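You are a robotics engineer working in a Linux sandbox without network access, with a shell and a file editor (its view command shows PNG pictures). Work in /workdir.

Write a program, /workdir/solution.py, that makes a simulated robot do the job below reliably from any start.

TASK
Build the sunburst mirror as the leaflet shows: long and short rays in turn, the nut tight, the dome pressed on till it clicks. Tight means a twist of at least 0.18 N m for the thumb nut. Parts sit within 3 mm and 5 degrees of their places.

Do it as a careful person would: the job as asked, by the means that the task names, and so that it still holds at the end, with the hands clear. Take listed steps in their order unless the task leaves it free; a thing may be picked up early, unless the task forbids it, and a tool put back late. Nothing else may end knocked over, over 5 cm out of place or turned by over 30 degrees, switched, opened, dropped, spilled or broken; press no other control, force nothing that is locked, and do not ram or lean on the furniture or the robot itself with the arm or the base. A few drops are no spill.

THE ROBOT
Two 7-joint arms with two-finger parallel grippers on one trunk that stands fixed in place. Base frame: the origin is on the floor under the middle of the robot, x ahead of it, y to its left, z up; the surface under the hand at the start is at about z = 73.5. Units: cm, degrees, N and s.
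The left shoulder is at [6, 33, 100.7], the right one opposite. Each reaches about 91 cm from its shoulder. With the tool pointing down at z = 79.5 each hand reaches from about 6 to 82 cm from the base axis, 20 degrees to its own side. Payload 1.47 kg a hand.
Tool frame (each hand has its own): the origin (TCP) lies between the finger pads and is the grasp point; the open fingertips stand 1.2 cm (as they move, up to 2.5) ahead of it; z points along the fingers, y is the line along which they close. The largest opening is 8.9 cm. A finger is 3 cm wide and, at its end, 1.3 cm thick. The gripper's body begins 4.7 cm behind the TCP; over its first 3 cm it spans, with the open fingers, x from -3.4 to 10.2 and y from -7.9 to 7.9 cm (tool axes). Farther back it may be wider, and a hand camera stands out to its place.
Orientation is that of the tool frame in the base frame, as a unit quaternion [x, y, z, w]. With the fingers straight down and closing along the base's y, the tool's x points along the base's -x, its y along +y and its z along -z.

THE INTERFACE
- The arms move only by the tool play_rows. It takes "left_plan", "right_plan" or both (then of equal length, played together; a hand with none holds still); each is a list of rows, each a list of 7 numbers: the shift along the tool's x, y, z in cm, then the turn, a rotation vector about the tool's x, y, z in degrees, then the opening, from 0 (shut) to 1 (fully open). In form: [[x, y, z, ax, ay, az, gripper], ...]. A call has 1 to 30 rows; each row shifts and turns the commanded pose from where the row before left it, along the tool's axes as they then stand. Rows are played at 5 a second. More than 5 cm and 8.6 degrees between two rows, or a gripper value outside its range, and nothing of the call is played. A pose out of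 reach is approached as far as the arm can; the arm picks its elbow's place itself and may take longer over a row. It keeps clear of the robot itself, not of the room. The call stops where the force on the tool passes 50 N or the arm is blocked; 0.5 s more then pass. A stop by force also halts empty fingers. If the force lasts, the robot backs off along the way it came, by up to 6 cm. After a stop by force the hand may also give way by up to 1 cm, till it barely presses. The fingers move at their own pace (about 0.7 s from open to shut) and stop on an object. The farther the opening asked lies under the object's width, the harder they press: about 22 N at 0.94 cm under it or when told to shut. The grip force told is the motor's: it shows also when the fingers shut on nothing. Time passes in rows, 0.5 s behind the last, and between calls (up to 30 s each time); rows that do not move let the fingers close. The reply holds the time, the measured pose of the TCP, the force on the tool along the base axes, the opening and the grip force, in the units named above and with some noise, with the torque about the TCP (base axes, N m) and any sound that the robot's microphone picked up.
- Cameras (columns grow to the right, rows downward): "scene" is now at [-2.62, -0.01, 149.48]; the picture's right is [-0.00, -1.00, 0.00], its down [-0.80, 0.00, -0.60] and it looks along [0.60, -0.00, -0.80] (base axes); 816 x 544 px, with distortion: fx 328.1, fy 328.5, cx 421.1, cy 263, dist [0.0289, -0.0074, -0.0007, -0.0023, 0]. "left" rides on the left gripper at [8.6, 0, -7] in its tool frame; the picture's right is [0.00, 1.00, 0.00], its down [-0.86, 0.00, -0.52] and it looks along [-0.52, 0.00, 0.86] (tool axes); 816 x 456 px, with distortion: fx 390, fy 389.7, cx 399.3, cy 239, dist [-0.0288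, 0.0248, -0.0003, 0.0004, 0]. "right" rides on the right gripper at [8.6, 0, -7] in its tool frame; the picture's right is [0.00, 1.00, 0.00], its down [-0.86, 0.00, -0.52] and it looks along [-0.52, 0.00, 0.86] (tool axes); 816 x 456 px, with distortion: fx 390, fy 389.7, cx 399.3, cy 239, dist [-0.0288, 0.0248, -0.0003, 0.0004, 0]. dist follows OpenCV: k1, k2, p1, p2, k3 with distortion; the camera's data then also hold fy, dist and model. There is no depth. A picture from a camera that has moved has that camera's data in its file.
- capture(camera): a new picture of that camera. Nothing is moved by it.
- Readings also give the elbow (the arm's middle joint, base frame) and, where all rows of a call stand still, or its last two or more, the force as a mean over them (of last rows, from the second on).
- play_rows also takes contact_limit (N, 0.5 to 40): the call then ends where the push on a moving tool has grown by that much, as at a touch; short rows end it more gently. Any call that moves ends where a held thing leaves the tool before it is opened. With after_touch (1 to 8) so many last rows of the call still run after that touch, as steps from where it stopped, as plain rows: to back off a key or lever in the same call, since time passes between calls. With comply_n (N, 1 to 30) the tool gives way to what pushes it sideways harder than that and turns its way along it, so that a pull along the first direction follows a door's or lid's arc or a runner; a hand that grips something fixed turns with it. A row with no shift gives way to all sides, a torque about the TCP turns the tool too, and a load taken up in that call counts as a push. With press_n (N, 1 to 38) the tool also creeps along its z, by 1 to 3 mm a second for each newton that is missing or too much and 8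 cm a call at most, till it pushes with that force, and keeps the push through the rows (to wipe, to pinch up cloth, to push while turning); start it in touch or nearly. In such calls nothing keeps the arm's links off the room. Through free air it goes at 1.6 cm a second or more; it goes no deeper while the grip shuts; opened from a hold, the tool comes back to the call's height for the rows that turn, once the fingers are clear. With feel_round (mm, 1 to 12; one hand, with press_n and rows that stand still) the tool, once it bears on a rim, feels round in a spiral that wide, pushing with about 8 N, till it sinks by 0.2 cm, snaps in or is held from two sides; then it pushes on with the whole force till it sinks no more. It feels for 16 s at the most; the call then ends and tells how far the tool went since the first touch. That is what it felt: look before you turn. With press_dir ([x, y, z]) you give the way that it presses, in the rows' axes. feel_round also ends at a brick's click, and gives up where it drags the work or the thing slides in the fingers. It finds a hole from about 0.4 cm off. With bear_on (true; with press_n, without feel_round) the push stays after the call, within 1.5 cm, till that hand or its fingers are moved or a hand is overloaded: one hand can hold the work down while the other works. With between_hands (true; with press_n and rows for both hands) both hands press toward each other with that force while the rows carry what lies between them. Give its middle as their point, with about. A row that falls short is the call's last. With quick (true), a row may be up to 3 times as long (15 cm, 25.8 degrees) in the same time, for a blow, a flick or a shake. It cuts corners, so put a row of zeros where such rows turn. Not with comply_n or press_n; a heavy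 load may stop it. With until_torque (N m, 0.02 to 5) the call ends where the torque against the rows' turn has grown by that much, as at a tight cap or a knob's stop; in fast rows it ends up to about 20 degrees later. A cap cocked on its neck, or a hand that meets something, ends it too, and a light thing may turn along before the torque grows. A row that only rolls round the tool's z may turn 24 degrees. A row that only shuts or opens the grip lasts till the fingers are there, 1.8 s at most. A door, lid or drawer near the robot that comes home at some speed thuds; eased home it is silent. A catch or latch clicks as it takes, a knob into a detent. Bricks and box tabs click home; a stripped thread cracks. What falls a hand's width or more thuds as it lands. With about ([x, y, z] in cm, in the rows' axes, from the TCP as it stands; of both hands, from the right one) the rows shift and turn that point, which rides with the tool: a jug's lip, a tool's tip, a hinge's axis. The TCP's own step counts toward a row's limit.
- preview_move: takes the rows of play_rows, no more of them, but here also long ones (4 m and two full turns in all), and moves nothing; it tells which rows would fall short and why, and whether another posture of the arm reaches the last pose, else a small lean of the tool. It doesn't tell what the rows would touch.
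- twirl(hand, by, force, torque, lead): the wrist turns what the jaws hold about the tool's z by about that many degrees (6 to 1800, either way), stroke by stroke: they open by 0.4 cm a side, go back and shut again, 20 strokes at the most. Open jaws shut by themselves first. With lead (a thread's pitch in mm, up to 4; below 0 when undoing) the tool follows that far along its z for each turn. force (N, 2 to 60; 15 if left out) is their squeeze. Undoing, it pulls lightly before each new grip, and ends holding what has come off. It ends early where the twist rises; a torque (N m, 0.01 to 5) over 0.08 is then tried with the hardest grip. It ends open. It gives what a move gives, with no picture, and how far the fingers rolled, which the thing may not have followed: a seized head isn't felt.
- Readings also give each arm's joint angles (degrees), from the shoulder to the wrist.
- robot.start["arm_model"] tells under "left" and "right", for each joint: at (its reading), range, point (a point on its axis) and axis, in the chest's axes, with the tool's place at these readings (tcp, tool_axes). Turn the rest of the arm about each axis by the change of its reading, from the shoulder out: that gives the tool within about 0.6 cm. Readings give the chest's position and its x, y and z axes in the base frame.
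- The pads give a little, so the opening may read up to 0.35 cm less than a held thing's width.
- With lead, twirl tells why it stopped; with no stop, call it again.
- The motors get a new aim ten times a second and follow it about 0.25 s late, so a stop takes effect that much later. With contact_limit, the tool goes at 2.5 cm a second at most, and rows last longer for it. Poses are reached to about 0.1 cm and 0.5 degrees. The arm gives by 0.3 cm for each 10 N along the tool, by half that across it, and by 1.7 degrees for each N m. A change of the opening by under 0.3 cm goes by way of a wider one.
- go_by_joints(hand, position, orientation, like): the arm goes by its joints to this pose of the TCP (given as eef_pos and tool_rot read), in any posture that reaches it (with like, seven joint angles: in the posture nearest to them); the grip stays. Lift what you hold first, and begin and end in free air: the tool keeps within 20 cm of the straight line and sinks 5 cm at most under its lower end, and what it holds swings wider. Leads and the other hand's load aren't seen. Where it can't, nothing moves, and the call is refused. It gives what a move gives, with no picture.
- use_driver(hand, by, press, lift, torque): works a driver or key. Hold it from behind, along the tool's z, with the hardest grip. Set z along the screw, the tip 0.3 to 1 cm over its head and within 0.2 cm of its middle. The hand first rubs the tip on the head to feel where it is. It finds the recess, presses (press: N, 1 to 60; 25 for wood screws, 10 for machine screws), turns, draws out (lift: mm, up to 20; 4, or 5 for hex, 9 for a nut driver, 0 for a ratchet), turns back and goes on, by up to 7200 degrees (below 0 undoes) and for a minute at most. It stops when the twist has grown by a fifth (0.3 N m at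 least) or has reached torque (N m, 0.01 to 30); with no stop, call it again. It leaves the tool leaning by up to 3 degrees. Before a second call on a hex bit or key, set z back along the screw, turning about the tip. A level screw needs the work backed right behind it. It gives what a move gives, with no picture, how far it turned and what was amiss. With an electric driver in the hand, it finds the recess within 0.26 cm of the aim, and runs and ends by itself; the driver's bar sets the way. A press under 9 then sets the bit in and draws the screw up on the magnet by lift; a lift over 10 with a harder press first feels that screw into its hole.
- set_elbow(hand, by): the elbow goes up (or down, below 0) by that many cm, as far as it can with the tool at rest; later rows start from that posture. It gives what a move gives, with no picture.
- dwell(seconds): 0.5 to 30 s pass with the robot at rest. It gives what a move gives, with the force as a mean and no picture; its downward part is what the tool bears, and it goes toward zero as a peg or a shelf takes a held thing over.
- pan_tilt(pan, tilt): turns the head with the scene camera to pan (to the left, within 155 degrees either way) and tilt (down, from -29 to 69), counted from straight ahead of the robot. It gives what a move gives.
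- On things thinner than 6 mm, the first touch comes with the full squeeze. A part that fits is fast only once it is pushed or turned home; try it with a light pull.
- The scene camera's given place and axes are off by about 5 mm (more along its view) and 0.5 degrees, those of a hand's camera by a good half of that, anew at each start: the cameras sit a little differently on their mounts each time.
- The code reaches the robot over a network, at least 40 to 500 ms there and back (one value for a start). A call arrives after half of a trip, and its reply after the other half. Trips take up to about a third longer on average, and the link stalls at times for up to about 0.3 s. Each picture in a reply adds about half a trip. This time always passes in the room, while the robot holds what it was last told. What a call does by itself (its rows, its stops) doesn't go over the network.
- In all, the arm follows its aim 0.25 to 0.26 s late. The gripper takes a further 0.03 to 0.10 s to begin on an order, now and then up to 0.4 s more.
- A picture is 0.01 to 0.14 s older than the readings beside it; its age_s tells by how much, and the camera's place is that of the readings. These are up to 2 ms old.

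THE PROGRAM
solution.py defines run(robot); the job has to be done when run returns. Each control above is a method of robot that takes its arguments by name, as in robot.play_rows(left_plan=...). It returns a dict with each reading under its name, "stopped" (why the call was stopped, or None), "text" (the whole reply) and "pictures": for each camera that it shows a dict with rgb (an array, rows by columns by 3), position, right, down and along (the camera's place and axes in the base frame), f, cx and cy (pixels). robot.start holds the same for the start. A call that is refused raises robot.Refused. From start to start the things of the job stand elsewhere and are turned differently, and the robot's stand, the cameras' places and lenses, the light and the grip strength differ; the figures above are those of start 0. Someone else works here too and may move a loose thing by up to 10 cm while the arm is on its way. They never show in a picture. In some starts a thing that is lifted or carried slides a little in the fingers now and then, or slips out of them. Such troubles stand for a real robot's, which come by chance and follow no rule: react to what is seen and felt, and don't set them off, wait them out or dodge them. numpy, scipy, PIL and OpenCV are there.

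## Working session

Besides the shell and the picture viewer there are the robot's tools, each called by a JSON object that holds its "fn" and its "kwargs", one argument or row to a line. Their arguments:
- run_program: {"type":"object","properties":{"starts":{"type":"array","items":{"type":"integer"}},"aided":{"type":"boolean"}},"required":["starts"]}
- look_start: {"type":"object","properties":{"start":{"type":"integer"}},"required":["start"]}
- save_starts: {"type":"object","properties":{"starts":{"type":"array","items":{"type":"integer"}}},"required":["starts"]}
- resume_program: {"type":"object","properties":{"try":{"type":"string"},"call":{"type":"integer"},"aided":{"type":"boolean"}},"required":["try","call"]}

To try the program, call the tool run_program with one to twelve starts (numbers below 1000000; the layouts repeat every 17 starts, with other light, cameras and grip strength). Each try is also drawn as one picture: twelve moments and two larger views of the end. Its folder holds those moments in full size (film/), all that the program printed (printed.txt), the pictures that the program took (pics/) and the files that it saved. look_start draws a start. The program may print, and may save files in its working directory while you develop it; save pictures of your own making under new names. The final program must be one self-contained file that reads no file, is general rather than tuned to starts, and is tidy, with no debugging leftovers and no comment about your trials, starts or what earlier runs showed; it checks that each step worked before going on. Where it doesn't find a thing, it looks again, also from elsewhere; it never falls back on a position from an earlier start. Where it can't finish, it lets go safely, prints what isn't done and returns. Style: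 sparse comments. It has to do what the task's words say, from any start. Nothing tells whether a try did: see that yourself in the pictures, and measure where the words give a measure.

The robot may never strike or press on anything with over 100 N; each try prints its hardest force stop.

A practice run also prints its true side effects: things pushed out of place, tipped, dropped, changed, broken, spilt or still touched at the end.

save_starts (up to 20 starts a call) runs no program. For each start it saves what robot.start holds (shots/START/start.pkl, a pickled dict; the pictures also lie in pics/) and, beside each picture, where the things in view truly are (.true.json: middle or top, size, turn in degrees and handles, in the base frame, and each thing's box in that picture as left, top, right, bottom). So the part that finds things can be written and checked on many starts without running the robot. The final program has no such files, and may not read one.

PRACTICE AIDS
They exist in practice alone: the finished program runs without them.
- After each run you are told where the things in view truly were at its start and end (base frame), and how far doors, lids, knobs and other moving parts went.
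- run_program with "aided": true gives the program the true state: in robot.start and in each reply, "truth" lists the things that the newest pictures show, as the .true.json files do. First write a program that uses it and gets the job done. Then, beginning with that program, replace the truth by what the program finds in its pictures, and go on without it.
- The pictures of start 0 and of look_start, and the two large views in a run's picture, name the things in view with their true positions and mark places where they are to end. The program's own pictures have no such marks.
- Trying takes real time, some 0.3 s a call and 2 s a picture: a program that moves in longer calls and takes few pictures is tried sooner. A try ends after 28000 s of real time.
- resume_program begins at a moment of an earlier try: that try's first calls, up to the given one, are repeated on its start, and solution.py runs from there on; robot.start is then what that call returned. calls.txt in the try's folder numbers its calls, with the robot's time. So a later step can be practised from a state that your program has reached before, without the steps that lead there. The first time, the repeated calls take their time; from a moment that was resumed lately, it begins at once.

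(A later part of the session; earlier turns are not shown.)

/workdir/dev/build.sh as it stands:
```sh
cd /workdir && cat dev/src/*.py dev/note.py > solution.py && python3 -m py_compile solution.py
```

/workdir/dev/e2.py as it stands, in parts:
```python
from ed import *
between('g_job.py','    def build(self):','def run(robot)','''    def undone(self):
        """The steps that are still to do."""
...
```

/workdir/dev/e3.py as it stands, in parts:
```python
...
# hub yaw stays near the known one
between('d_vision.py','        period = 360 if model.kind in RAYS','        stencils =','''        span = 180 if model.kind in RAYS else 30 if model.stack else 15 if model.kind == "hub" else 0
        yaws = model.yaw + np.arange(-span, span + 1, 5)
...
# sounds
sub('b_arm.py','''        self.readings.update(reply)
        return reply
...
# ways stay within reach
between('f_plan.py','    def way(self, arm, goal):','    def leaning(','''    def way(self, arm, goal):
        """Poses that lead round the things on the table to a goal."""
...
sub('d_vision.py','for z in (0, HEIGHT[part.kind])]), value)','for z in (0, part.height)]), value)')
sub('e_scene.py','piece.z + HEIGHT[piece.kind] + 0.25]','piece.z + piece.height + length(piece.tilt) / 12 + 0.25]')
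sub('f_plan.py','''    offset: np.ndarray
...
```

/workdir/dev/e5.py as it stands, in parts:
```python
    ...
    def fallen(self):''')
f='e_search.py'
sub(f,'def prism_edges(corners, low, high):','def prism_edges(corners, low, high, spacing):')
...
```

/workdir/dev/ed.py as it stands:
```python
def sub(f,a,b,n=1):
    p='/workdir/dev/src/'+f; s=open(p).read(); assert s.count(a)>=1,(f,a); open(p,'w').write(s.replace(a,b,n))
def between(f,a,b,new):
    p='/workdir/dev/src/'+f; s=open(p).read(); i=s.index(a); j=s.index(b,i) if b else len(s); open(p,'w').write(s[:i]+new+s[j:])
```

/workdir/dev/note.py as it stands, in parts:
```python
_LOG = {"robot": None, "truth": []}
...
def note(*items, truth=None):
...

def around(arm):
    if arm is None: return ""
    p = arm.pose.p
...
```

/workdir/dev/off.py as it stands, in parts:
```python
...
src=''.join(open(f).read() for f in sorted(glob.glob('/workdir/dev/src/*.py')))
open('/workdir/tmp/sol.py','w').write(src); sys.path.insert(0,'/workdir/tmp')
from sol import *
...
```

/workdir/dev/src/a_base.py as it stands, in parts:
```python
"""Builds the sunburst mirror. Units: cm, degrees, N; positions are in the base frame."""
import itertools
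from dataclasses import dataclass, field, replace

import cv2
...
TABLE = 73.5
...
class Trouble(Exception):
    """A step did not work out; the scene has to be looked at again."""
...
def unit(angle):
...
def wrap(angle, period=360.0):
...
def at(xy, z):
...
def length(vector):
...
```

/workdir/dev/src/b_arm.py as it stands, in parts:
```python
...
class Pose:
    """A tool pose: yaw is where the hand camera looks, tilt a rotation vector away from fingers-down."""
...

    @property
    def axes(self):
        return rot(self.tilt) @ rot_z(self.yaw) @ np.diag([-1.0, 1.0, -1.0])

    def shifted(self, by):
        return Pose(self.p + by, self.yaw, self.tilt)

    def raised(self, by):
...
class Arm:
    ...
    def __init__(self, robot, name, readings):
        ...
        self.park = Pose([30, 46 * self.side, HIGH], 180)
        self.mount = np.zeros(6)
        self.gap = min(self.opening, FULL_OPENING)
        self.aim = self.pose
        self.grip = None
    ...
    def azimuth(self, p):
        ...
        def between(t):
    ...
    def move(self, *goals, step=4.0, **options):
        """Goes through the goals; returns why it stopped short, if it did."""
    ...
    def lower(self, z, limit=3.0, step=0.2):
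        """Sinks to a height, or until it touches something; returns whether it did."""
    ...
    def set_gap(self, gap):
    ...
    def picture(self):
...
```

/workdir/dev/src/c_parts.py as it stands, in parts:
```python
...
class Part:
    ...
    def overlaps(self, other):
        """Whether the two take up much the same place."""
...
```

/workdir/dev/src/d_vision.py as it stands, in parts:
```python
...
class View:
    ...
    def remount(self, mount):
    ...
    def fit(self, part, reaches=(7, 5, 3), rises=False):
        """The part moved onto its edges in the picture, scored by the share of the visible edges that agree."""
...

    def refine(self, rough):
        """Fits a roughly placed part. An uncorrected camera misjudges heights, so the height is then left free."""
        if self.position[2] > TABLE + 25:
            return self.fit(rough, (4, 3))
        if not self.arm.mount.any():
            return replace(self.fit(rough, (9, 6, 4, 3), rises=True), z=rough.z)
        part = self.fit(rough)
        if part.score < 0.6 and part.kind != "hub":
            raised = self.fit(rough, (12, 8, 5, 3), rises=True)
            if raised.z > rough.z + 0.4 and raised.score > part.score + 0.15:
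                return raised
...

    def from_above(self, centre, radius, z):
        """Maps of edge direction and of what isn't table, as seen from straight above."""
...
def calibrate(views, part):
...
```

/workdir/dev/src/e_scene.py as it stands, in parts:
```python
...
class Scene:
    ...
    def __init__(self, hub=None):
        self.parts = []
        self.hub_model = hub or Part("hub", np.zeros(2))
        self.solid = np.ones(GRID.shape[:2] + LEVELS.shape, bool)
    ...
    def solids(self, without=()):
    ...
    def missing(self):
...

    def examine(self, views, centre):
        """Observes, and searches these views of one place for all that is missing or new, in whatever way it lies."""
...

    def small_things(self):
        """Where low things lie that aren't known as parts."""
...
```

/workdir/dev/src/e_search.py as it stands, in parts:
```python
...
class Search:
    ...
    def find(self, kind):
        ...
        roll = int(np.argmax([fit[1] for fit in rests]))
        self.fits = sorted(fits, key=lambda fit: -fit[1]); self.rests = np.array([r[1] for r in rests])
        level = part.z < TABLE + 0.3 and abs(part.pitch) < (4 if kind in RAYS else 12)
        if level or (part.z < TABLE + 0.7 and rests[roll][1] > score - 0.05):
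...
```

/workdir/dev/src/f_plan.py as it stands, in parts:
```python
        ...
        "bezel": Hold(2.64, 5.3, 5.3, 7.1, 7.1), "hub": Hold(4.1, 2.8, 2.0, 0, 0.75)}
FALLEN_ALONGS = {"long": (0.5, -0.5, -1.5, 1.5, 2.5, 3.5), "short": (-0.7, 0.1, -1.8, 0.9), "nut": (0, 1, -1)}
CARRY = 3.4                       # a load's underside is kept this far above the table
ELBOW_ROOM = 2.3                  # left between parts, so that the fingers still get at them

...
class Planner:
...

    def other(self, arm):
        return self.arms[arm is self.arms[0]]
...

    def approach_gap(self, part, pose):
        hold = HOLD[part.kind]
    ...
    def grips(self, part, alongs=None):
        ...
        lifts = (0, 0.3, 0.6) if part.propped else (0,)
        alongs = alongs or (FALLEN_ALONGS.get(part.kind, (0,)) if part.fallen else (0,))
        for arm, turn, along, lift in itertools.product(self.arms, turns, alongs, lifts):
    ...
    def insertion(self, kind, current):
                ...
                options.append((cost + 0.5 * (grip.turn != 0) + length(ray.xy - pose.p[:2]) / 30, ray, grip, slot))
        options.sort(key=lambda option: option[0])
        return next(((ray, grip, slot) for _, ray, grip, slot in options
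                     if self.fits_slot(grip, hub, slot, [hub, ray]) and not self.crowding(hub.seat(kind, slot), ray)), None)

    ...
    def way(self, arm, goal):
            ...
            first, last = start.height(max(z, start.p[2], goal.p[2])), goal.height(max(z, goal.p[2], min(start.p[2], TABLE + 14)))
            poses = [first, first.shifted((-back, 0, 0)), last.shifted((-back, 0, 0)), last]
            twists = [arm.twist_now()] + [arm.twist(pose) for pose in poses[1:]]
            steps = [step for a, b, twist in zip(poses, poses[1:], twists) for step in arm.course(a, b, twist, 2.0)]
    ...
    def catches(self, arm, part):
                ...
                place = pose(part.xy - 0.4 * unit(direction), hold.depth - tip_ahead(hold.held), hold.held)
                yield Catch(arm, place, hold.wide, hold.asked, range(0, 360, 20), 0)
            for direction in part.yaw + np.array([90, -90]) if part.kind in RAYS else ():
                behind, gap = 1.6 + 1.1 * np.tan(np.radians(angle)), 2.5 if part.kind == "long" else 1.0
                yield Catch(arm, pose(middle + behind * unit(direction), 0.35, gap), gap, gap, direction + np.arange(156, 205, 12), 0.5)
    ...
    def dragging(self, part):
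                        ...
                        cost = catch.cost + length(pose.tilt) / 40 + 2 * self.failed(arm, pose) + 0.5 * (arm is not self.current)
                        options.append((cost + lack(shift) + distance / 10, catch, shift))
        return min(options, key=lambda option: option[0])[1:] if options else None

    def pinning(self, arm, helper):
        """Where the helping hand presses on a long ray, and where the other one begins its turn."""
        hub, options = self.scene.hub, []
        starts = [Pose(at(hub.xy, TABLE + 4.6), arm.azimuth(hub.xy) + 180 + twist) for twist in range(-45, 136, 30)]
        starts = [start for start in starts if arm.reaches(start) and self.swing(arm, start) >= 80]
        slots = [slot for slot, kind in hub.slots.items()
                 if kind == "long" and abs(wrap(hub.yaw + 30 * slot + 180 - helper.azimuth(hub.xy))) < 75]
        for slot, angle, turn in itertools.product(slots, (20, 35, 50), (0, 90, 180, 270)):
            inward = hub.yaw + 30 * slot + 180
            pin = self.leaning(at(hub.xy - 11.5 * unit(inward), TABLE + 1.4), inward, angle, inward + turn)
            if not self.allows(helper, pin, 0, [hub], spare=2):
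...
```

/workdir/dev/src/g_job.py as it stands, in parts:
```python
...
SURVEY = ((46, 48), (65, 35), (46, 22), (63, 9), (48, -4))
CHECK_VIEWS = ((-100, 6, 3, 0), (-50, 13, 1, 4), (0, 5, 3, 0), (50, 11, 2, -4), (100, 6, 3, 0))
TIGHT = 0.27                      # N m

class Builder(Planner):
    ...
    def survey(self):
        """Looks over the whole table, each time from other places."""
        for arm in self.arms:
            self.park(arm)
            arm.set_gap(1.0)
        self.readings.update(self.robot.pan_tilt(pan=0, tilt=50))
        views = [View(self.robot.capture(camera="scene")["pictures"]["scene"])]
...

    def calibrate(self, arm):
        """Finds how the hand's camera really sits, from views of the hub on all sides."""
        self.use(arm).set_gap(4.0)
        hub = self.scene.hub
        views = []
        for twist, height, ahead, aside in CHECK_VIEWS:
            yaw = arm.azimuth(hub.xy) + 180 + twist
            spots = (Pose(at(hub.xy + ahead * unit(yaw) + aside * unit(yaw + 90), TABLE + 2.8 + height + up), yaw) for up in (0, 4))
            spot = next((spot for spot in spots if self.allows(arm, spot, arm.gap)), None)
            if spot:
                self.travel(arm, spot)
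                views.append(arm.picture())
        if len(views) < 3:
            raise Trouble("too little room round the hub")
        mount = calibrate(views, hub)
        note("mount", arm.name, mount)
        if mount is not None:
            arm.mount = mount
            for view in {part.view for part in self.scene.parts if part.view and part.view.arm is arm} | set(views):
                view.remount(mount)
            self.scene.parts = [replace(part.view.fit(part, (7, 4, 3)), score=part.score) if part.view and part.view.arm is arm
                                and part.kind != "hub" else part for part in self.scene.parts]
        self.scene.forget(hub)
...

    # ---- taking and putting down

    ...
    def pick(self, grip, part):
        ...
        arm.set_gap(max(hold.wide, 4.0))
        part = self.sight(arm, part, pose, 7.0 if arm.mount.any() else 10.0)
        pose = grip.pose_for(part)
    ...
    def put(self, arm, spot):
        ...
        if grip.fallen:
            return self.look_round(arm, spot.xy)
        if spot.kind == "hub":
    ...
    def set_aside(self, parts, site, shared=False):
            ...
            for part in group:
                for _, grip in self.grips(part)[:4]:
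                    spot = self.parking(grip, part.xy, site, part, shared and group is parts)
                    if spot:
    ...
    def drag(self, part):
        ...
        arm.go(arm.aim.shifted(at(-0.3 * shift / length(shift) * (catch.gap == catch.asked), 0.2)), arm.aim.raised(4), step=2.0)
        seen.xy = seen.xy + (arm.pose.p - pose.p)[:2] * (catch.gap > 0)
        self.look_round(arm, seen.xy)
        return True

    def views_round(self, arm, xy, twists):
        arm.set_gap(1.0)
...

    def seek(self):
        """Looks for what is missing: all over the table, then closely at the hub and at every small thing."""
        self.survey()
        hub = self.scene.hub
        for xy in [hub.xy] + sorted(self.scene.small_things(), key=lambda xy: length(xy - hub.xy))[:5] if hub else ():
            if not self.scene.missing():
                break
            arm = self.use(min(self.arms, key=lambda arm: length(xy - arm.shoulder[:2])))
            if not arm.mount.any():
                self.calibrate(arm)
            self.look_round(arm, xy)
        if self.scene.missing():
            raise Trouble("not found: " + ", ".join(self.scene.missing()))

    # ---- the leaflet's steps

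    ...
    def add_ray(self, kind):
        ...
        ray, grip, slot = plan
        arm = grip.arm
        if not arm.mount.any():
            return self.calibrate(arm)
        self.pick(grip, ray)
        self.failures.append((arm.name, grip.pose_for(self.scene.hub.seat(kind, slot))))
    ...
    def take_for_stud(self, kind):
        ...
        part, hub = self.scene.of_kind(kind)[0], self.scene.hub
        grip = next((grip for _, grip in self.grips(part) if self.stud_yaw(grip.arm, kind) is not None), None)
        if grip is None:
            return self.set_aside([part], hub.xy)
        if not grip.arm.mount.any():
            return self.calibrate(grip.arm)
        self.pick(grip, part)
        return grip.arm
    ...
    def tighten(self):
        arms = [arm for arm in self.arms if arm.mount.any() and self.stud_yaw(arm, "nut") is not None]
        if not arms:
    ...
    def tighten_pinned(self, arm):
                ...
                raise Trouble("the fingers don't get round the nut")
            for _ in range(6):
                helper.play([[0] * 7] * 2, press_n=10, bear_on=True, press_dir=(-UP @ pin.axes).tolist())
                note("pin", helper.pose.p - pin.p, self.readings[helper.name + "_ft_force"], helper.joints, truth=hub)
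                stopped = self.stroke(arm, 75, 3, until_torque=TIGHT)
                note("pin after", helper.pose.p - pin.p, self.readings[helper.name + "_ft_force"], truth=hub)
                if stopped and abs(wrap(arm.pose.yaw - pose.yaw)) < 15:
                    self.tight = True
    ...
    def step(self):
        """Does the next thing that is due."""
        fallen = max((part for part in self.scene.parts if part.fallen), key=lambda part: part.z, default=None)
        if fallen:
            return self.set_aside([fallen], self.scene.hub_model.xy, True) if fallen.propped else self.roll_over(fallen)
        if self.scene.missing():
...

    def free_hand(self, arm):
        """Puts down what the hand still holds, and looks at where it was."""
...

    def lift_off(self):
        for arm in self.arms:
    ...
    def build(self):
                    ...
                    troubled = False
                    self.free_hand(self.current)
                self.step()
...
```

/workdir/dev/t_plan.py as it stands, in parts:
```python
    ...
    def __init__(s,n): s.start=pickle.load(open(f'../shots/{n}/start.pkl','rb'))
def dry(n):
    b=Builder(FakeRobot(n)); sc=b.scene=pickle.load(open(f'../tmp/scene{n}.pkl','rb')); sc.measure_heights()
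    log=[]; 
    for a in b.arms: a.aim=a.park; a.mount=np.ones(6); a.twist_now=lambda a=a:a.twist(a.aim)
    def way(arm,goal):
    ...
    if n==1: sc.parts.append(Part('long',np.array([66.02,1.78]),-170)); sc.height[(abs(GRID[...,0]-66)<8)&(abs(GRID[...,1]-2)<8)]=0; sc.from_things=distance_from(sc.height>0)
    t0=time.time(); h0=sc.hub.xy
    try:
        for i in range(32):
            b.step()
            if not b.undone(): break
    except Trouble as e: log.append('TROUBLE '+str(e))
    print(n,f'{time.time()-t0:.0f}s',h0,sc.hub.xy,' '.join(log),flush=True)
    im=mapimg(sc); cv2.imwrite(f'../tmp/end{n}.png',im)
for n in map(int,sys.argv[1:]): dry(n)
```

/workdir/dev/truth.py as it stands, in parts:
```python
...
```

```bash
cd /workdir/dev; rm -rf src_v4; cp -r src src_v4; cat > /tmp/e1.py <<'EOF'
import sys,re; sys.path.insert(0,'/workdir/dev')
from ed import *
sub('a_base.py','import itertools\n','import itertools\nfrom collections import Counter\n')
between('d_vision.py','    def refine(self, rough):','    def from_above','''    def refine(self, rough):
        """Fits a roughly placed part. An uncorrected camera misjudges heights a little, so the height is then left free."""
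        if self.position[2] > TABLE + 25:
            return self.fit(rough, (4, 3))
        if self.arm.calibrated:
            return self.fit(rough)
        part = self.fit(rough, (9, 6, 4, 3), rises=True)
        return replace(part, z=rough.z, score=part.score * (abs(part.z - rough.z) < 1.5))

''')
sub('b_arm.py','        self.mount = np.zeros(6)\n','        self.mount = np.zeros(6)\n        self.calibrated = 0       # the number of views that the mount was found from\n')
between('e_scene.py','    def examine(','    def small_things','''    def examine(self, views, centre, lost=None):
        """Observes, and searches these views of one place for all that is lost, missing or new, in whatever way it lies."""
        before = self.parts
        self.observe(*views)
        if len(views) < 3 or not views[0].arm.calibrated:
            return
        new = [part for part in self.parts if part.kind != "hub" and length(part.xy - centre) < 14 and not any(
            old.kind == part.kind and length(old.xy - part.xy) < 1 for old in before)]
        self.parts = [part for part in self.parts if part not in new]
        wanted = Counter([lost]) | Counter(part.kind for part in new) | Counter(self.missing())
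        for kind in [kind for kind in wanted.elements() if kind not in (None, "hub")][:3]:
            part = Search(views, centre, self.solids()).find(kind)
            note("search", part, "roll", part.roll, "pitch", float(part.pitch), truth=part)
            if part.score > 0.35:
                self.parts.append(replace(part, score=part.score + 1))
        self.parts += [part for part in new if not any(part.overlaps(other) for other in self.parts)]
        self.carve(views)

''')
sub('e_search.py','''        self.fits = sorted(fits, key=lambda fit: -fit[1]); self.rests = np.array([r[1] for r in rests])\n''','')
# planner
sub('f_plan.py','ELBOW_ROOM = 2.3 ','CHECK_VIEWS = ((-100, 6, 3, 0), (-50, 13, 1, 4), (0, 5, 3, 0), (50, 11, 2, -4), (100, 6, 3, 0))   # twist, up, ahead, aside\nELBOW_ROOM = 2.3 ')
sub('g_job.py','CHECK_VIEWS = ((-100, 6, 3, 0), (-50, 13, 1, 4), (0, 5, 3, 0), (50, 11, 2, -4), (100, 6, 3, 0))\n','')
for f in ('f_plan.py','g_job.py'):
    p='/workdir/dev/src/'+f; s=open(p).read()
    s=re.sub(r'self\.scene\.hub(?![_a-z])','self.hub',s); open(p,'w').write(s)
sub('f_plan.py','''    def other(self, arm):''','''    @property
    def hub(self):
        if self.scene.hub is None:
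            raise Trouble("the hub is not where it was")
        return self.scene.hub

    def other(self, arm):''')
sub('f_plan.py','''    def approach_gap(''','''    def check_poses(self, arm):
        """Poses that show the hub from all sides."""
        poses = []
        for twist, height, ahead, aside in CHECK_VIEWS:
            yaw = arm.azimuth(self.hub.xy) + 180 + twist
            spots = (Pose(at(self.hub.xy + ahead * unit(yaw) + aside * unit(yaw + 90), TABLE + 2.8 + height + up), yaw) for up in (0, 4))
            poses += [spot for spot in spots if self.allows(arm, spot, 4.0) and self.failed(arm, spot) < 2][:1]
        return poses

    def approach_gap(''')
sub('f_plan.py','''            poses = [first, first.shifted((-back, 0, 0)), last.shifted((-back, 0, 0)), last]
''','''            poses = [first, *(pose.shifted((-np.clip(pose.p[0] - 26, 0, back), 0, 0)) for pose in (first, last)), last]
''')
sub('f_plan.py','''                        options.append((cost + lack(shift) + distance / 10, catch, shift))
        return min(options, key=lambda option: option[0])[1:] if options else None
''','''                        options.append((cost + lack(shift) + distance / 10, catch, shift))
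        options = [option[1:] for option in sorted(options, key=lambda option: option[0])]
        _, firsts = np.unique([np.round(shift / 1.5) @ (1, 100) for _, shift in options], return_index=True)
        freeing = (options[i] for i in sorted(firsts)[:40] if self.frees(part, options[i][1]))
        return next(itertools.chain(freeing, options), None)

    def frees(self, part, shift):
        """Whether a part could be taken after this shift."""
        home, part.xy = part.xy, part.xy + shift
        grips = self.grips(part)
        part.xy = home
        return bool(grips)
''')
# builder
between('g_job.py','    def calibrate(self, arm):','    # ---- taking and putting down','''    def calibrate(self, arm):
        """Finds how the hand's camera really sits, from views of the hub on all sides."""
        hub, poses, views = self.hub, self.check_poses(arm), []
        self.failures += [(arm.name, pose) for pose in poses]
        self.use(arm).set_gap(4.0)
        for pose in poses:
            self.travel(arm, pose)
            views.append(arm.picture())
        mount = calibrate(views, hub)
        note("mount", arm.name, mount, len(views))
        self.scene.forget(hub)
        if mount is None:
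            raise Trouble("the views of the hub don't agree")
        arm.mount, arm.calibrated = mount, len(views)
        del self.failures[-len(poses):]
        for view in {part.view for part in self.scene.parts if part.view and part.view.arm is arm} | set(views):
            view.remount(mount)
        self.scene.parts = [replace(part.view.fit(part, (7, 4, 3)), score=part.score) if part.view and part.view.arm is arm
                            else part for part in self.scene.parts]
        self.scene.observe(views[-1])

''')
sub('g_job.py','7.0 if arm.mount.any() else 10.0','7.0 if arm.calibrated else 10.0')
sub('g_job.py','return self.look_round(arm, spot.xy)','return self.look_round(arm, spot.xy, spot.kind)')
sub('g_job.py','''        for arm in self.arms:
            if not arm.mount.any():
                return self.calibrate(arm)
''','')
sub('g_job.py','''        seen.xy = seen.xy + (arm.pose.p - pose.p)[:2] * (catch.gap > 0)
        self.look_round(arm, seen.xy)
''','''        seen.xy = seen.xy + (arm.pose.p - pose.p)[:2] * (catch.gap > 0)
        if seen.fallen:
            self.scene.forget(seen)
        self.look_round(arm, seen.xy, seen.kind if seen.fallen else None)
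''')
between('g_job.py','''            if spot:
                self.travel(arm, spot)
                yield''','    def seek(','''            try:
                if spot:
                    self.travel(arm, spot)
                    yield arm.picture()
            except Trouble:
                self.park(arm)

    def look_round(self, arm, xy, lost=None):
        """Looks at a place and its surroundings from all sides."""
        views = list(self.views_round(arm, xy, (-120, -60, 0, 60, 120)))
        self.scene.examine(views, xy, lost)

''')
between('g_job.py','    def seek(','    # ---- the leaflet','''    def seek(self):
        """Looks for what is missing: all over the table, then closely at the hub and at every small thing."""
        self.survey()
        hub = self.hub
        for xy in [hub.xy] + sorted(self.scene.small_things(), key=lambda xy: length(xy - hub.xy))[:5]:
            if not self.scene.missing() or self.to_calibrate():
                return
            self.look_round(self.use(min(self.arms, key=lambda arm: length(xy - arm.shoulder[:2]))), xy)
        if self.scene.missing():
            raise Trouble("not found: " + ", ".join(self.scene.missing()))

''')
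sub('g_job.py','''        arm = grip.arm
        if not arm.mount.any():
            return self.calibrate(arm)
''','''        arm = grip.arm
''')
sub('g_job.py','''        if not grip.arm.mount.any():
            return self.calibrate(grip.arm)
''','')
sub('g_job.py','if arm.mount.any() and self.stud_yaw','if self.stud_yaw')
sub('g_job.py','''            for _ in range(6):
                helper.play''','''            stops = 0
            for _ in range(7):
                helper.play''')
sub('g_job.py','''                stopped = self.stroke(arm, 75, 3, until_torque=TIGHT)
''','''                stops = stops + 1 if self.stroke(arm, 75, 3, until_torque=TIGHT) else 0
''')
sub('g_job.py','if stopped and abs(wrap(arm.pose.yaw - pose.yaw)) < 15:','if stops > 1 and abs(wrap(arm.pose.yaw - pose.yaw)) < 15:')
sub('g_job.py','''        """Does the next thing that is due."""
''','''        """Does the next thing that is due."""
        if self.to_calibrate():
            return self.calibrate(self.to_calibrate())
''')
sub('f_plan.py','''    def approach_gap(''','''    def to_calibrate(self):
        """An arm that can see the hub from more sides than its camera was calibrated from."""
        arms = (arm for arm in self.arms if self.scene.hub and arm.calibrated < len(CHECK_VIEWS))
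        return next((arm for arm in arms if len(self.check_poses(arm)) > max(arm.calibrated, 2)), None)

    def approach_gap(''')
between('g_job.py','    def free_hand(','    def lift_off(','''    def recover(self, arm):
        """Puts down what the hand still holds, or else looks round where it is."""
        if arm.grip and self.holds(arm):
            return self.put_away(arm)
        lost, xy = arm.grip and arm.grip.kind, arm.pose.p[:2]
        arm.grip = None
        arm.move(arm.aim.height(max(arm.aim.p[2], TABLE + 9)))
        self.look_round(arm, xy, lost)

    def withdraw(self, arm):
        """Lowers any load until it rests, lets go and leaves the table."""
        try:
            if arm.grip:
                arm.lower(TABLE + arm.grip.offset[2] - 0.2, step=0.5)
                self.release(arm)
            self.park(arm)
        except Trouble as trouble:
            print(trouble)

''')
sub('g_job.py','self.free_hand(self.current)','self.recover(self.current)')
sub('g_job.py','''        for arm in self.arms:
            self.park(arm)
        if self.undone():''','''        for arm in self.arms:
            self.withdraw(arm)
        if self.undone():''')
EOF
python3 /tmp/e1.py; grep -n "mount.any\|self\.hub\b" src/*.py | cut -c1-150 | head -60
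```

```text
src/e_scene.py:78:        if self.hub:
src/e_scene.py:79:            if view.shows(self.hub.edges()[:, :3]).mean() < 0.3 or length(self.hub.xy - view.position[:2]) > 16:
src/e_scene.py:81:            hub = view.refine(self.hub)
src/e_scene.py:92:        elif self.hub and any(view.misses(self.hub) for view in views):
src/e_scene.py:93:            self.forget(self.hub)
src/e_scene.py:95:        taken = fallen + (self.hub.pieces() if self.hub else [])
src/f_plan.py:88:            yaw = arm.azimuth(self.hub.xy) + 180 + twist
src/f_plan.py:89:            spots = (Pose(at(self.hub.xy + ahead * unit(yaw) + aside * unit(yaw + 90), TABLE + 2.8 + height + up), yaw) for up in (0,
src/f_plan.py:129:        slots = self.hub.slots
src/f_plan.py:145:        hub, options = self.hub, []
src/f_plan.py:160:        scene, hub = self.scene, self.hub
src/f_plan.py:292:        hub, options = self.hub, []
src/f_plan.py:313:            if not self.allows(arm, Pose(pose.p, pose.yaw - angle), HOLD["nut"].wide, [self.hub]):
src/g_job.py:82:        hub, poses, views = self.hub, self.check_poses(arm), []
src/g_job.py:297:        hub = self.hub
src/g_job.py:308:        hub = self.hub
src/g_job.py:323:        hub = self.hub
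src/g_job.py:329:            hub, rays = self.hub, self.scene.of_kind(kind)
src/g_job.py:335:        self.failures.append((arm.name, grip.pose_for(self.hub.seat(kind, slot))))
src/g_job.py:337:            seat = self.bring(arm, grip.pose_for(self.hub.seat(kind, slot)).yaw, 5.5).seat(kind, slot)
src/g_job.py:355:        hub = self.hub
src/g_job.py:364:            hub = self.sight(arm, self.hub, Pose(at(hub.xy, TABLE + 2.8), tang.yaw), 9)
src/g_job.py:376:        arm, hub = self.use(self.current), self.hub
src/g_job.py:390:        part, hub = self.scene.of_kind(kind)[0], self.hub
src/g_job.py:398:        hub = self.hub
src/g_job.py:417:        hub = self.hub
src/g_job.py:420:            hub = self.sight(arm, self.hub, Pose(at(hub.xy, TABLE + 4), arm.aim.yaw))
src/g_job.py:433:            note("stud", arm.pose.p - pose.p, truth=self.hub.seat(kind))
src/g_job.py:455:        note("stroke", stopped, arm.pose.p, wrap(arm.pose.yaw - start.yaw), self.readings[arm.name + "_torque"], arm.opening, truth=s
src/g_job.py:475:        hub = self.hub
src/g_job.py:492:        helper, hub = self.other(arm), self.hub
src/g_job.py:541:            note("stud", arm.pose.p - pose.p, truth=self.hub.seat("dome"))
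src/g_job.py:554:        arm, hub = self.use(self.current), self.hub
src/g_job.py:566:            self.hub.stack.pop()
src/g_job.py:580:        hub = self.hub
```

```bash
cd /workdir/dev; python3 - <<'EOF'
import sys; sys.path.insert(0,'.')
from ed import *
sub('f_plan.py','raise Trouble("the hub is not where it was")','raise Trouble("the hub is not found")')
s=open('note.py').read()
s=s.replace('''def around(arm):
''','''def dump(b):
    import copy, pickle
    sc = copy.copy(b.scene)
    sc.parts = [replace(p, view=None) for p in sc.parts]
    sc.hub_model = next((p for p in sc.parts if p.kind == "hub"), None) or replace(sc.hub_model, view=None)
    sc.solid = np.packbits(sc.solid)
    pickle.dump((sc, b.failures, [a.mount for a in b.arms]), open(f"scene_{_LOG['calls']}.pkl", "wb"))


def around(arm):
''')
open('note.py','w').write(s)
sub('g_job.py','''                print(trouble)
                setbacks''','''                note("dump", dump(self))
                print(trouble)
                setbacks''')
s=open('t_plan.py').read()
s=s.replace("a.mount=np.ones(6);","a.mount=np.ones(6); a.calibrated=5;")
s=s.replace("def dry(n):","def dry(seed):\n    n=seed%17; rng=np.random.default_rng(seed)")
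s=s.replace("    t0=time.time(); h0=sc.hub.xy\n","""    def check_rays(): b.rays_checked=True
    b.check_rays=check_rays
    def shove():
        for _ in range(300):
            p=rng.choice([q for q in sc.parts if not q.slots]); q=replace(p,xy=p.xy+rng.uniform(4,10)*unit(rng.uniform(0,360)))
            rim=q.rim()
            if lookup(sc.inside,rim).min()>2 and lookup(sc.from_things,rim).min()>1.5 and min(q.gap_to(o) for o in sc.pieces([p]))>1.0 and min(length(q.xy-a.shoulder[:2]) for a in b.arms)<72:
                log.append(f'[{p.kind}>{np.round(q.xy)}]'); p.xy=q.xy; return
    when=set(rng.integers(0,14,2)) if seed>=17 else set()
    t0=time.time(); h0=sc.hub.xy
""")
s=s.replace("        for i in range(32):\n            b.step()","        for i in range(40):\n            if i in when: shove()\n            b.step()")
s=s.replace("    print(n,f'{time","    print(seed,n,'OK' if not b.undone() else 'FAIL',f'{time")
s=s.replace("f'../tmp/end{n}.png'","f'../tmp/end{seed}.png'")
open('t_plan.py','w').write(s)
EOF
sh build.sh; python3 lint.py ../solution.py; nproc; time (seq 0 16 | xargs -P 4 -n 1 python3 t_plan.py 2>&1 | sort -n | cut -c1-250)
```

```text
undefined set()
unknown attrs set()
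unused ['__getattr__', '__post_init__']
2
                                    ~~~^^^
                                    ~~~^^^
      ^^^^^^^
      ^^^^^^^
    b=Builder(FakeRobot(n)); sc=b.scene=pickle.load(open(f'../tmp/scene{n}.pkl','rb')); sc.measure_heights()
    b=Builder(FakeRobot(n)); sc=b.scene=pickle.load(open(f'../tmp/scene{n}.pkl','rb')); sc.measure_heights()
    for n in map(int,sys.argv[1:]): dry(n)
    for n in map(int,sys.argv[1:]): dry(n)
  File "/workdir/dev/t_plan.py", line 58, in <module>
  File "/workdir/dev/t_plan.py", line 58, in <module>
  File "/workdir/dev/t_plan.py", line 8, in dry
  File "/workdir/dev/t_plan.py", line 8, in dry
0 0 OK 12s [54.98  1.83] [51.  6.] put-short put-long put-hub L l L l put-short L put-nut L L L l L R r bezell nutr pin -76/50 domer
NameError: name 'Builder' is not defined
NameError: name 'Builder' is not defined
Traceback (most recent call last):
Traceback (most recent call last):
2 2 OK 7s [50.19  0.8 ] [50.19  0.8 ] R r R l l put-short l L R R R R DRAG-short[ 63. -30.][-6.  0.]r40c0 r bezell nutr pin -24/50 domer
4 4 OK 20s [65.31 10.77] [57.  0.] put-short put-short put-hub DRAG-short[71. -0.][-6. -5.]l15c0 L L L l put-nut l put-short l R R r R r DRAG-short[78. 14.][-8.  5.]l15c0.5 l DRAG-bezel[77. 50.][-7.  0.]l15c0 bezell nutr pin -45/50 domer
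5 5 OK 8s [55.72  5.19] [45.   7.5] put-long put-long (high 30) put-hub L l (high 30) l L put-short l put-short l l L L l r R bezell nutr pin -54/50 domer
6 6 OK 6s [62.35 -2.13] [55.5  0. ] put-hub r l L l l put-short l L r R r r DRAG-short[ 70. -19.][-5.  0.]r25c0 r bezell nutr pin -40/50 domer
7 7 OK 7s [44.13 19.8 ] [42. 15.] put-hub L L put-short l put-short L put-short l put-dome put-long r R r R l L r bezell nutr pin 103/50 domer
8 8 OK 6s [43.7   2.67] [43.7   2.67] L l L L r put-short put-short l L L l r r DRAG-short[ 57. -38.][-6.  0.]r25c0 r bezell nutl pin 93/50 domer
9 9 OK 9s [59.5 19.4] [54.  3.] put-short put-dome put-hub L l L l put-short put-nut put-short DRAG-long[78. 17.][-8.  4.]l15c0.5 L DRAG-long[84. 40.][-13.   1.]l40c0.5 l L L L R r r bezell nutr pin -77/50 domer
10 10 OK 7s [54.92  0.93] [52.5  3. ] put-hub l L l L l put-nut DRAG-long[76. 11.][-8.  3.]l25c0 put-long put-long R r R R r r r bezell nutr pin -30/50 domer
11 11 OK 5s [42.46  7.79] [42.46  7.79] L l L L l put-short L L L L r R r bezell nutr pin -30/50 domel
12 12 OK 4s [50.54  9.69] [50.54  9.69] R R L l put-short L put-short put-short L L l l L R r bezell nutr pin 106/50 domer
13 13 OK 7s [58.17  3.63] [54.  3.] put-hub DRAG-long[69. 12.][-6. -3.]l40c12 L L l l put-short L put-short put-dome L L l L r put-short r put-short r bezell nutr pin -78/50 domer
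14 14 OK 7s [36.79  9.78] [39.  10.5] put-short put-hub L l L l L put-short put-nut put-long R R R r R r r bezell nutr pin 38/50 domer
15 15 OK 5s [55.81  1.7 ] [55.81  1.7 ] L l L l put-short l put-short l l L R r r DRAG-short[ 69. -32.][-8. -3.]r40c0 r bezell nutr pin -32/50 domer
16 16 OK 7s [52.07  9.37] [49.5  7.5] put-long put-hub DRAG-short[67. -9.][-8.  8.]l40c12 DRAG-long[70.  5.][-4.  0.]l25c0 L l L put-short l put-nut R put-short l L l L R r r bezell nutr pin -59/50 domer
real	0m39.568s
user	1m11.774s
sys	0m4.684s
```

```bash
cd /workdir/dev; python3 - <<'EOF'
s=open('off.py').read()
s=s.replace("open('/workdir/tmp/sol.py','w').write(src);","_t=f'/workdir/tmp/sol{os.getpid()}.tmp'; open(_t,'w').write(src); os.replace(_t,'/workdir/tmp/sol.py');")
open('off.py','w').write(s)
EOF
export OMP_NUM_THREADS=1 OPENBLAS_NUM_THREADS=1; time ( (echo 1 3; seq 17 186) | xargs -P 2 -n 6 python3 t_plan.py > ../tmp/plan.txt 2>&1 ); grep -c " OK " ../tmp/plan.txt; grep -v " OK " ../tmp/plan.txt | cut -c1-330
```

```text
170
49 15 FAIL 1s [55.81  1.7 ] [55.81  1.7 ] [long>[44. 46.]] L l L l put-short [long>[62. 14.]] l put-short TROUBLE the parts in question can't be moved
173 3 FAIL 4s [66.51 16.01] [55.5  0. ] [long>[63. 27.]] put-long put-hub L L l l put-short put-nut DRAG-long[80. 44.][-10.   0.]l15c0 L DRAG-long[80. 28.][-8.  0.]l15c0 [short>[59. 12.]] l L R R r r TROUBLE the parts in question can't be moved
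real	6m0.381s
user	11m41.180s
sys	0m8.640s
```

```bash
cd /workdir/dev; python3 view.py ../tmp/v.png 2 1 ../tmp/end49.png ../tmp/end173.png
```

```text
(no output)
```

View /workdir/tmp/v.png

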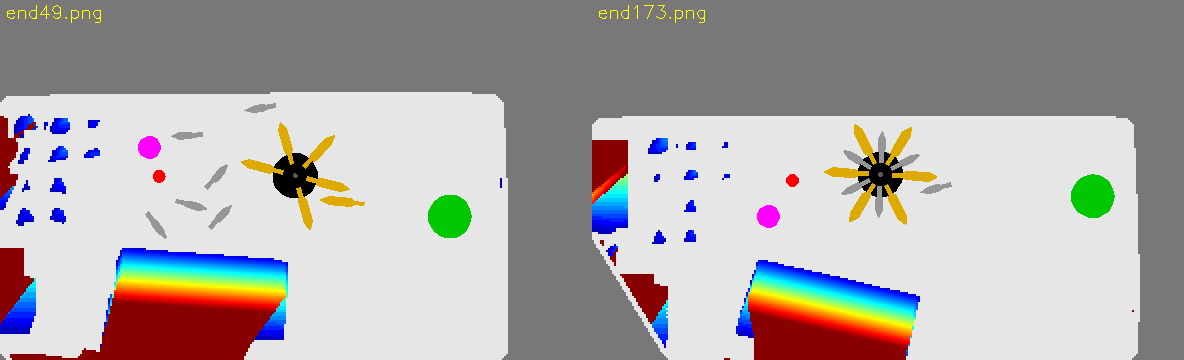

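```bash
cd /workdir; grep -h -A1 " drag <" runs/02[0-6]*/log.txt | grep -v "^--" | paste - - | awk '{print}' | sed -E 's/ +/ /g' | cut -c1-210 | grep -E " 0 0 \[" | head -20; echo; grep -h -A1 " drag <" runs/02[0-6]*/log.txt | grep -v "^--" | paste - - | sed -E 's/ +/ /g' | cut -c1-200 | grep -vE " 0 0 \[" | head -30
```

```text
 48 dragged [-11.81, 2.29, 0.04] 2.48 None | true [0.67, -1.36] z 74.2 yaw 92.0	 86 drag <short 39.99 -15.22 -92.8 z0.00 s1.78> 15.00 0 0 [-1.4, -2.65]
 93 dragged [-1.48, -2.65, 0.02] 0.02 None | true [0.66, 1.05] z 74.2 yaw -92.0	 91 drag <long 37.31 8.16 -106.7 z0.00 s1.65> 25.00 0 0 [-0.85, 3.91]
 286 dragged [-7.45, 3.21, 0.02] 2.49 None | true [0.52, -2.14] z 74.2 yaw -88.0	 54 drag <long 68.95 11.62 -95.3 z0.00 s1.88> 40.00 0 0 [-6.37, -2.89]
 75 dragged [-3.2, -2.66, 0.03] 2.12 None | true [-0.1, -0.11] z 74.3 yaw -95.0	 66 drag <short 67.27 -9.02 -74.5 z0.00 s1.70> 40.00 0 0 [-7.75, 1.97]
 362 dragged [-8.26, 3.53, -0.17] 2.48 None | true [0.67, -2.52] z 74.2 yaw -85.0	 105 drag <short 39.94 -15.21 -92.1 z0.00 s1.80> 15.00 0 0 [2.79, 6.42]
 68 dragged [-5.6, 2.11, 0.18] 1.72 None | true [-0.09, 0.19] z 74.2 yaw -52.0	 315 drag <short 52.33 -6.49 152.4 z0.00 s1.53> 15.00 0 0 [2.68, -4.22]
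 322 dragged [2.65, -4.22, -0.04] 0.00 None | true [-1.67, 2.86] z 74.3 yaw 153.0 t90	 340 drag <short 52.33 -6.49 152.4 z0.00 s1.53> 15.00 0 0 [2.68, -4.22]
 60 dragged [-6.01, -0.07, -0.04] 1.65 None | true [-0.02, -0.01] z 74.2 yaw -53.0 t0	 132 drag <short 51.07 18.93 -52.8 z0.00 s1.63> 40.00 0 0 [0.31, -2.98]
 137 dragged [0.25, -2.89, 0.0] 0.00 None | true [0.19, 1.93] z 74.3 yaw -52.0 t4	 155 drag <long 31.53 23.52 75.1 z0.00 s1.78> 15.00 0 0 [-2.13, -2.11]
 160 dragged [-2.14, -2.23, 0.0] 0.00 None | true [1.66, 0.88] z 74.2 yaw 74.0 t0	 355 drag <short 43.80 6.10 -68.0 z1.23 s1.44> 40.00 0 0 [-1.94, -13.87]
 359 dragged [-1.94, -13.7, -2.65] 0.00 None | true [2.1, 9.32] z 75.5 yaw -71.0 t6	 101 drag <long 47.81 21.18 -25.5 z0.00 s1.68> 15.00 0 0 [2.48, 1.69]
 105 dragged [2.61, 1.73, 0.0] 0.00 None | true [-1.2, -1.01] z 74.2 yaw -27.0 t0	 101 drag <short 39.50 -2.33 19.7 z0.00 s1.85> 15.00 0 0 [-0.5, -2.96]

 41 drag <long 83.49 31.52 91.3 z0.00 s1.71> False [-12.0, 0.23]	 81 survey [] 6
 84 drag <long 82.69 31.41 92.7 z0.00 s1.73> False [-11.0, 0.23]	 99 drag <long 80.99 31.51 93.6 z0.00 s1.35> False [-9.0, 0.18]
 114 drag <long 79.75 31.51 93.3 z0.00 s1.44> False [-8.0, 0.16]	 128 drag <long 78.23 31.75 93.6 z0.00 s1.35> False [-6.54, 2.51]
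 144 sight <long 77.17 32.05 92.9 z0.00 s1.52> | true [0.04, 0.02] z 74.2 yaw 93.0	 41 drag <long 83.32 31.60 92.6 z0.00 s1.55> 25.00 2.50 2.50 [-11.79, 2.24]
 96 dragged [-0.79, 3.73, -0.02] 0.00 None | true [0.77, -1.95] z 74.2 yaw -107.0	 281 drag <long 76.32 11.49 -89.1 z0.00 s1.50> 15.00 2.50 2.50 [-7.34, 3.17]
 58 dragged [-6.49, -2.85, -1.21] 0.00 None | true [4.44, 2.09] z 74.2 yaw -95.0	 68 drag <long 66.87 11.00 -94.2 z0.00 s1.60> 15.00 3.50 0 [-3.06, -2.57]
 73 dragged [-7.53, 1.83, -1.39] 0.00 None | true [5.13, -0.93] z 74.2 yaw -76.0	 303 drag <long 69.72 5.31 174.5 z0.00 s1.58> 15.00 3.50 0 [-3.76, 1.37]
 310 dragged [-3.7, 1.35, 0.08] 2.14 None | true [0.16, 0.01] z 74.2 yaw 175.0	 334 drag <short 62.43 -29.78 -63.3 z0.00 s1.82> 40.00 3.10 0 [-5.64, 2.05]
 341 dragged [-5.61, 1.99, -0.0] 1.73 None | true [0.03, -0.05] z 74.2 yaw -64.0	 262 drag <long 80.09 43.86 -160.8 z0.00 s1.81> 15.00 3.50 0 [-10.0, 0.0]
 267 dragged [-10.09, -0.11, -0.06] 2.11 None | true [-0.07, -0.12] z 74.2 yaw -161.0	 319 drag <long 79.47 28.21 33.9 z0.00 s1.89> 15.00 3.50 0 [-8.0, 0.0]
 326 dragged [-8.13, 0.09, 0.07] 2.14 None | true [-0.08, 0.12] z 74.2 yaw 34.0	 88 drag <short 71.21 -0.11 -157.9 z0.00 s1.79> 15.00 3.10 0 [-5.36, -4.5]
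 93 dragged [-5.39, -4.58, -0.01] 1.70 None | true [0.23, 0.07] z 74.2 yaw -158.0	 565 drag <short 78.12 14.47 -99.1 z0.00 s1.81> 25.00 1.00 1.00 [-8.44, 3.11]
 572 dragged [-8.59, 3.25, 0.04] 1.01 None | true [0.55, -1.19] z 74.2 yaw -97.0	 603 drag <bezel 77.12 49.89 0.0 z0.00 s1.49> 15.00 5.30 7.10 [-8.0, 0.0]
 609 dragged [-7.97, 0.04, -0.08] 7.02 None | true [0.18, -0.09] z 74.2 yaw -70.0	 260 drag <long 78.96 19.42 -179.3 z0.00 s1.58> 15.00 3.50 0 [-8.46, 3.08]
 266 dragged [-8.37, 3.07, 0.02] 2.08 None | true [0.22, 0.0] z 74.2 yaw -179.0	 430 drag <short 69.66 -18.74 11.6 z0.00 s1.90> 25.00 3.10 0 [-4.7, 1.71]
 437 dragged [-4.74, 1.74, 0.2] 1.66 None | true [-0.17, 0.03] z 74.3 yaw 12.0	 90 drag <short 57.28 19.39 -52.9 z0.00 s1.79> 40.00 3.10 0 [-5.64, 2.05]
 94 dragged [-5.53, 1.98, 0.06] 1.68 None | true [0.02, 0.02] z 74.2 yaw -53.0	 345 drag <short 56.92 -38.01 -14.0 z0.00 s1.73> 25.00 3.10 0 [-5.64, -2.05]
 350 dragged [-5.58, -2.06, -0.05] 1.69 None | true [0.1, 0.02] z 74.2 yaw -14.0	 320 drag <long 84.18 40.49 -71.9 z0.00 s1.40> 40.00 2.50 2.50 [-12.91, -1.48]
 325 dragged [-12.68, -1.35, 0.13] 2.47 None | true [1.59, -1.59] z 74.2 yaw -68.0	 357 drag <long 78.82 17.46 -89.2 z0.00 s1.70> 25.00 2.50 2.50 [-8.3, 3.48]
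 110 dragged [2.52, 6.33, -0.01] 0.00 None | true [-1.06, -2.23] z 74.3 yaw -95.0	 63 drag <short 57.31 19.44 -53.0 z0.00 s1.80> 40.00 3.10 0 [-5.64, 2.05]
 345 dragged [2.62, -4.19, -1.38] 0.00 None | true [-2.36, 0.85] z 74.3 yaw 144.0 t90	 676 drag <short 62.45 -29.83 -62.8 z0.00 s1.78> 40.00 3.10 0 [-6.58, 2.39]
 683 dragged [-6.7, 2.38, 0.22] 1.71 None | true [-0.12, -0.03] z 74.3 yaw -63.0 t0	 53 drag <short 57.17 19.37 -53.0 z0.00 s1.72> 40.00 3.10 0 [-6.0, 0.0]
 105 dragged [-0.42, -2.9, -1.33] 0.00 None | true [1.42, -0.05] z 74.2 yaw 23.0 t0	 558 drag <short 69.62 -32.07 36.6 z0.00 s1.79> 40.00 3.10 0 [-6.58, -2.39]
 565 dragged [-6.63, -2.46, -0.0] 1.73 None | true [-0.0, 0.02] z 74.2 yaw 37.0 t1	
```

```bash
cd /workdir/dev; python3 - <<'EOF'
import sys; sys.path.insert(0,'.')
from ed import *
sub('f_plan.py','''        options = [option[1:] for option in sorted(options, key=lambda option: option[0])]
''','''        options.sort(key=lambda option: option[0])
        options = [(catch, shift) for cost, catch, shift in options if cost < options[0][0] + 6]
''')
sub('f_plan.py','FALLEN_ALONGS = {"long": (0.5, -0.5, -1.5, 1.5, 2.5, 3.5), "short": (-0.7, 0.1, -1.8, 0.9), "nut": (0, 1, -1)}',
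 'ALONGS = {"long": (0.5, -0.5, -1.5, 1.5, 2.5, 3.5, 4.2), "short": (-0.7, 0.1, -1.8, 0.9), "nut": (0, 1, -1)}   # off the usual grip')
sub('f_plan.py','(FALLEN_ALONGS.get(part.kind, (0,)) if part.fallen else (0,))','(ALONGS.get(part.kind, (0,)) if part.fallen else (0,))')
sub('g_job.py','''                for _, grip in self.grips(part)[:4]:
''','''                for _, grip in (self.grips(part) or self.grips(part, ALONGS.get(part.kind)))[:4]:
''')
sub('f_plan.py','''                yield Catch(arm, place, hold.wide, hold.asked, range(0, 360, 20), 0)
''','''                yield Catch(arm, place, hold.wide, hold.asked, range(0, 360, 20), 0)
                yield Catch(arm, place, hold.narrow, hold.asked, range(0, 360, 20), 1)
''')
s=open('t_plan.py').read()
s=s.replace("min(q.gap_to(o) for o in sc.pieces([p]))>1.0","min(q.gap_to(o) for o in sc.pieces([p]))>0.6").replace("rng.integers(0,14,2)","rng.integers(0,16,4)")
open('t_plan.py','w').write(s)
EOF
export OMP_NUM_THREADS=1 OPENBLAS_NUM_THREADS=1; time ( (seq 200 369) | xargs -P 2 -n 6 python3 t_plan.py > ../tmp/plan.txt 2>&1 ); grep -c " OK " ../tmp/plan.txt; grep -v " OK " ../tmp/plan.txt | cut -c1-330
```

```text
168
206 2 FAIL 1s [50.19  0.8 ] [50.19  0.8 ] R r R l l put-short [short>[72. -7.]] l L [short>[ 57. -29.]] R R R [nut>[ 52. -50.]] put-short r [dome>[ 51. -21.]] TROUBLE the parts in question can't be moved
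300 11 FAIL 3s [42.46  7.79] [42.46  7.79] [long>[59. 28.]] L L l l L put-short L L [nut>[ 58. -26.]] L L [dome>[56. 15.]] r R [dome>[49. 14.]] TROUBLE the parts in question can't be moved
real	6m44.420s
user	13m8.162s
sys	0m9.075s
```

```bash
cd /workdir/dev; sh build.sh; python3 lint.py ../solution.py
```

```text
undefined set()
unknown attrs set()
unused ['__post_init__', '__getattr__']
```

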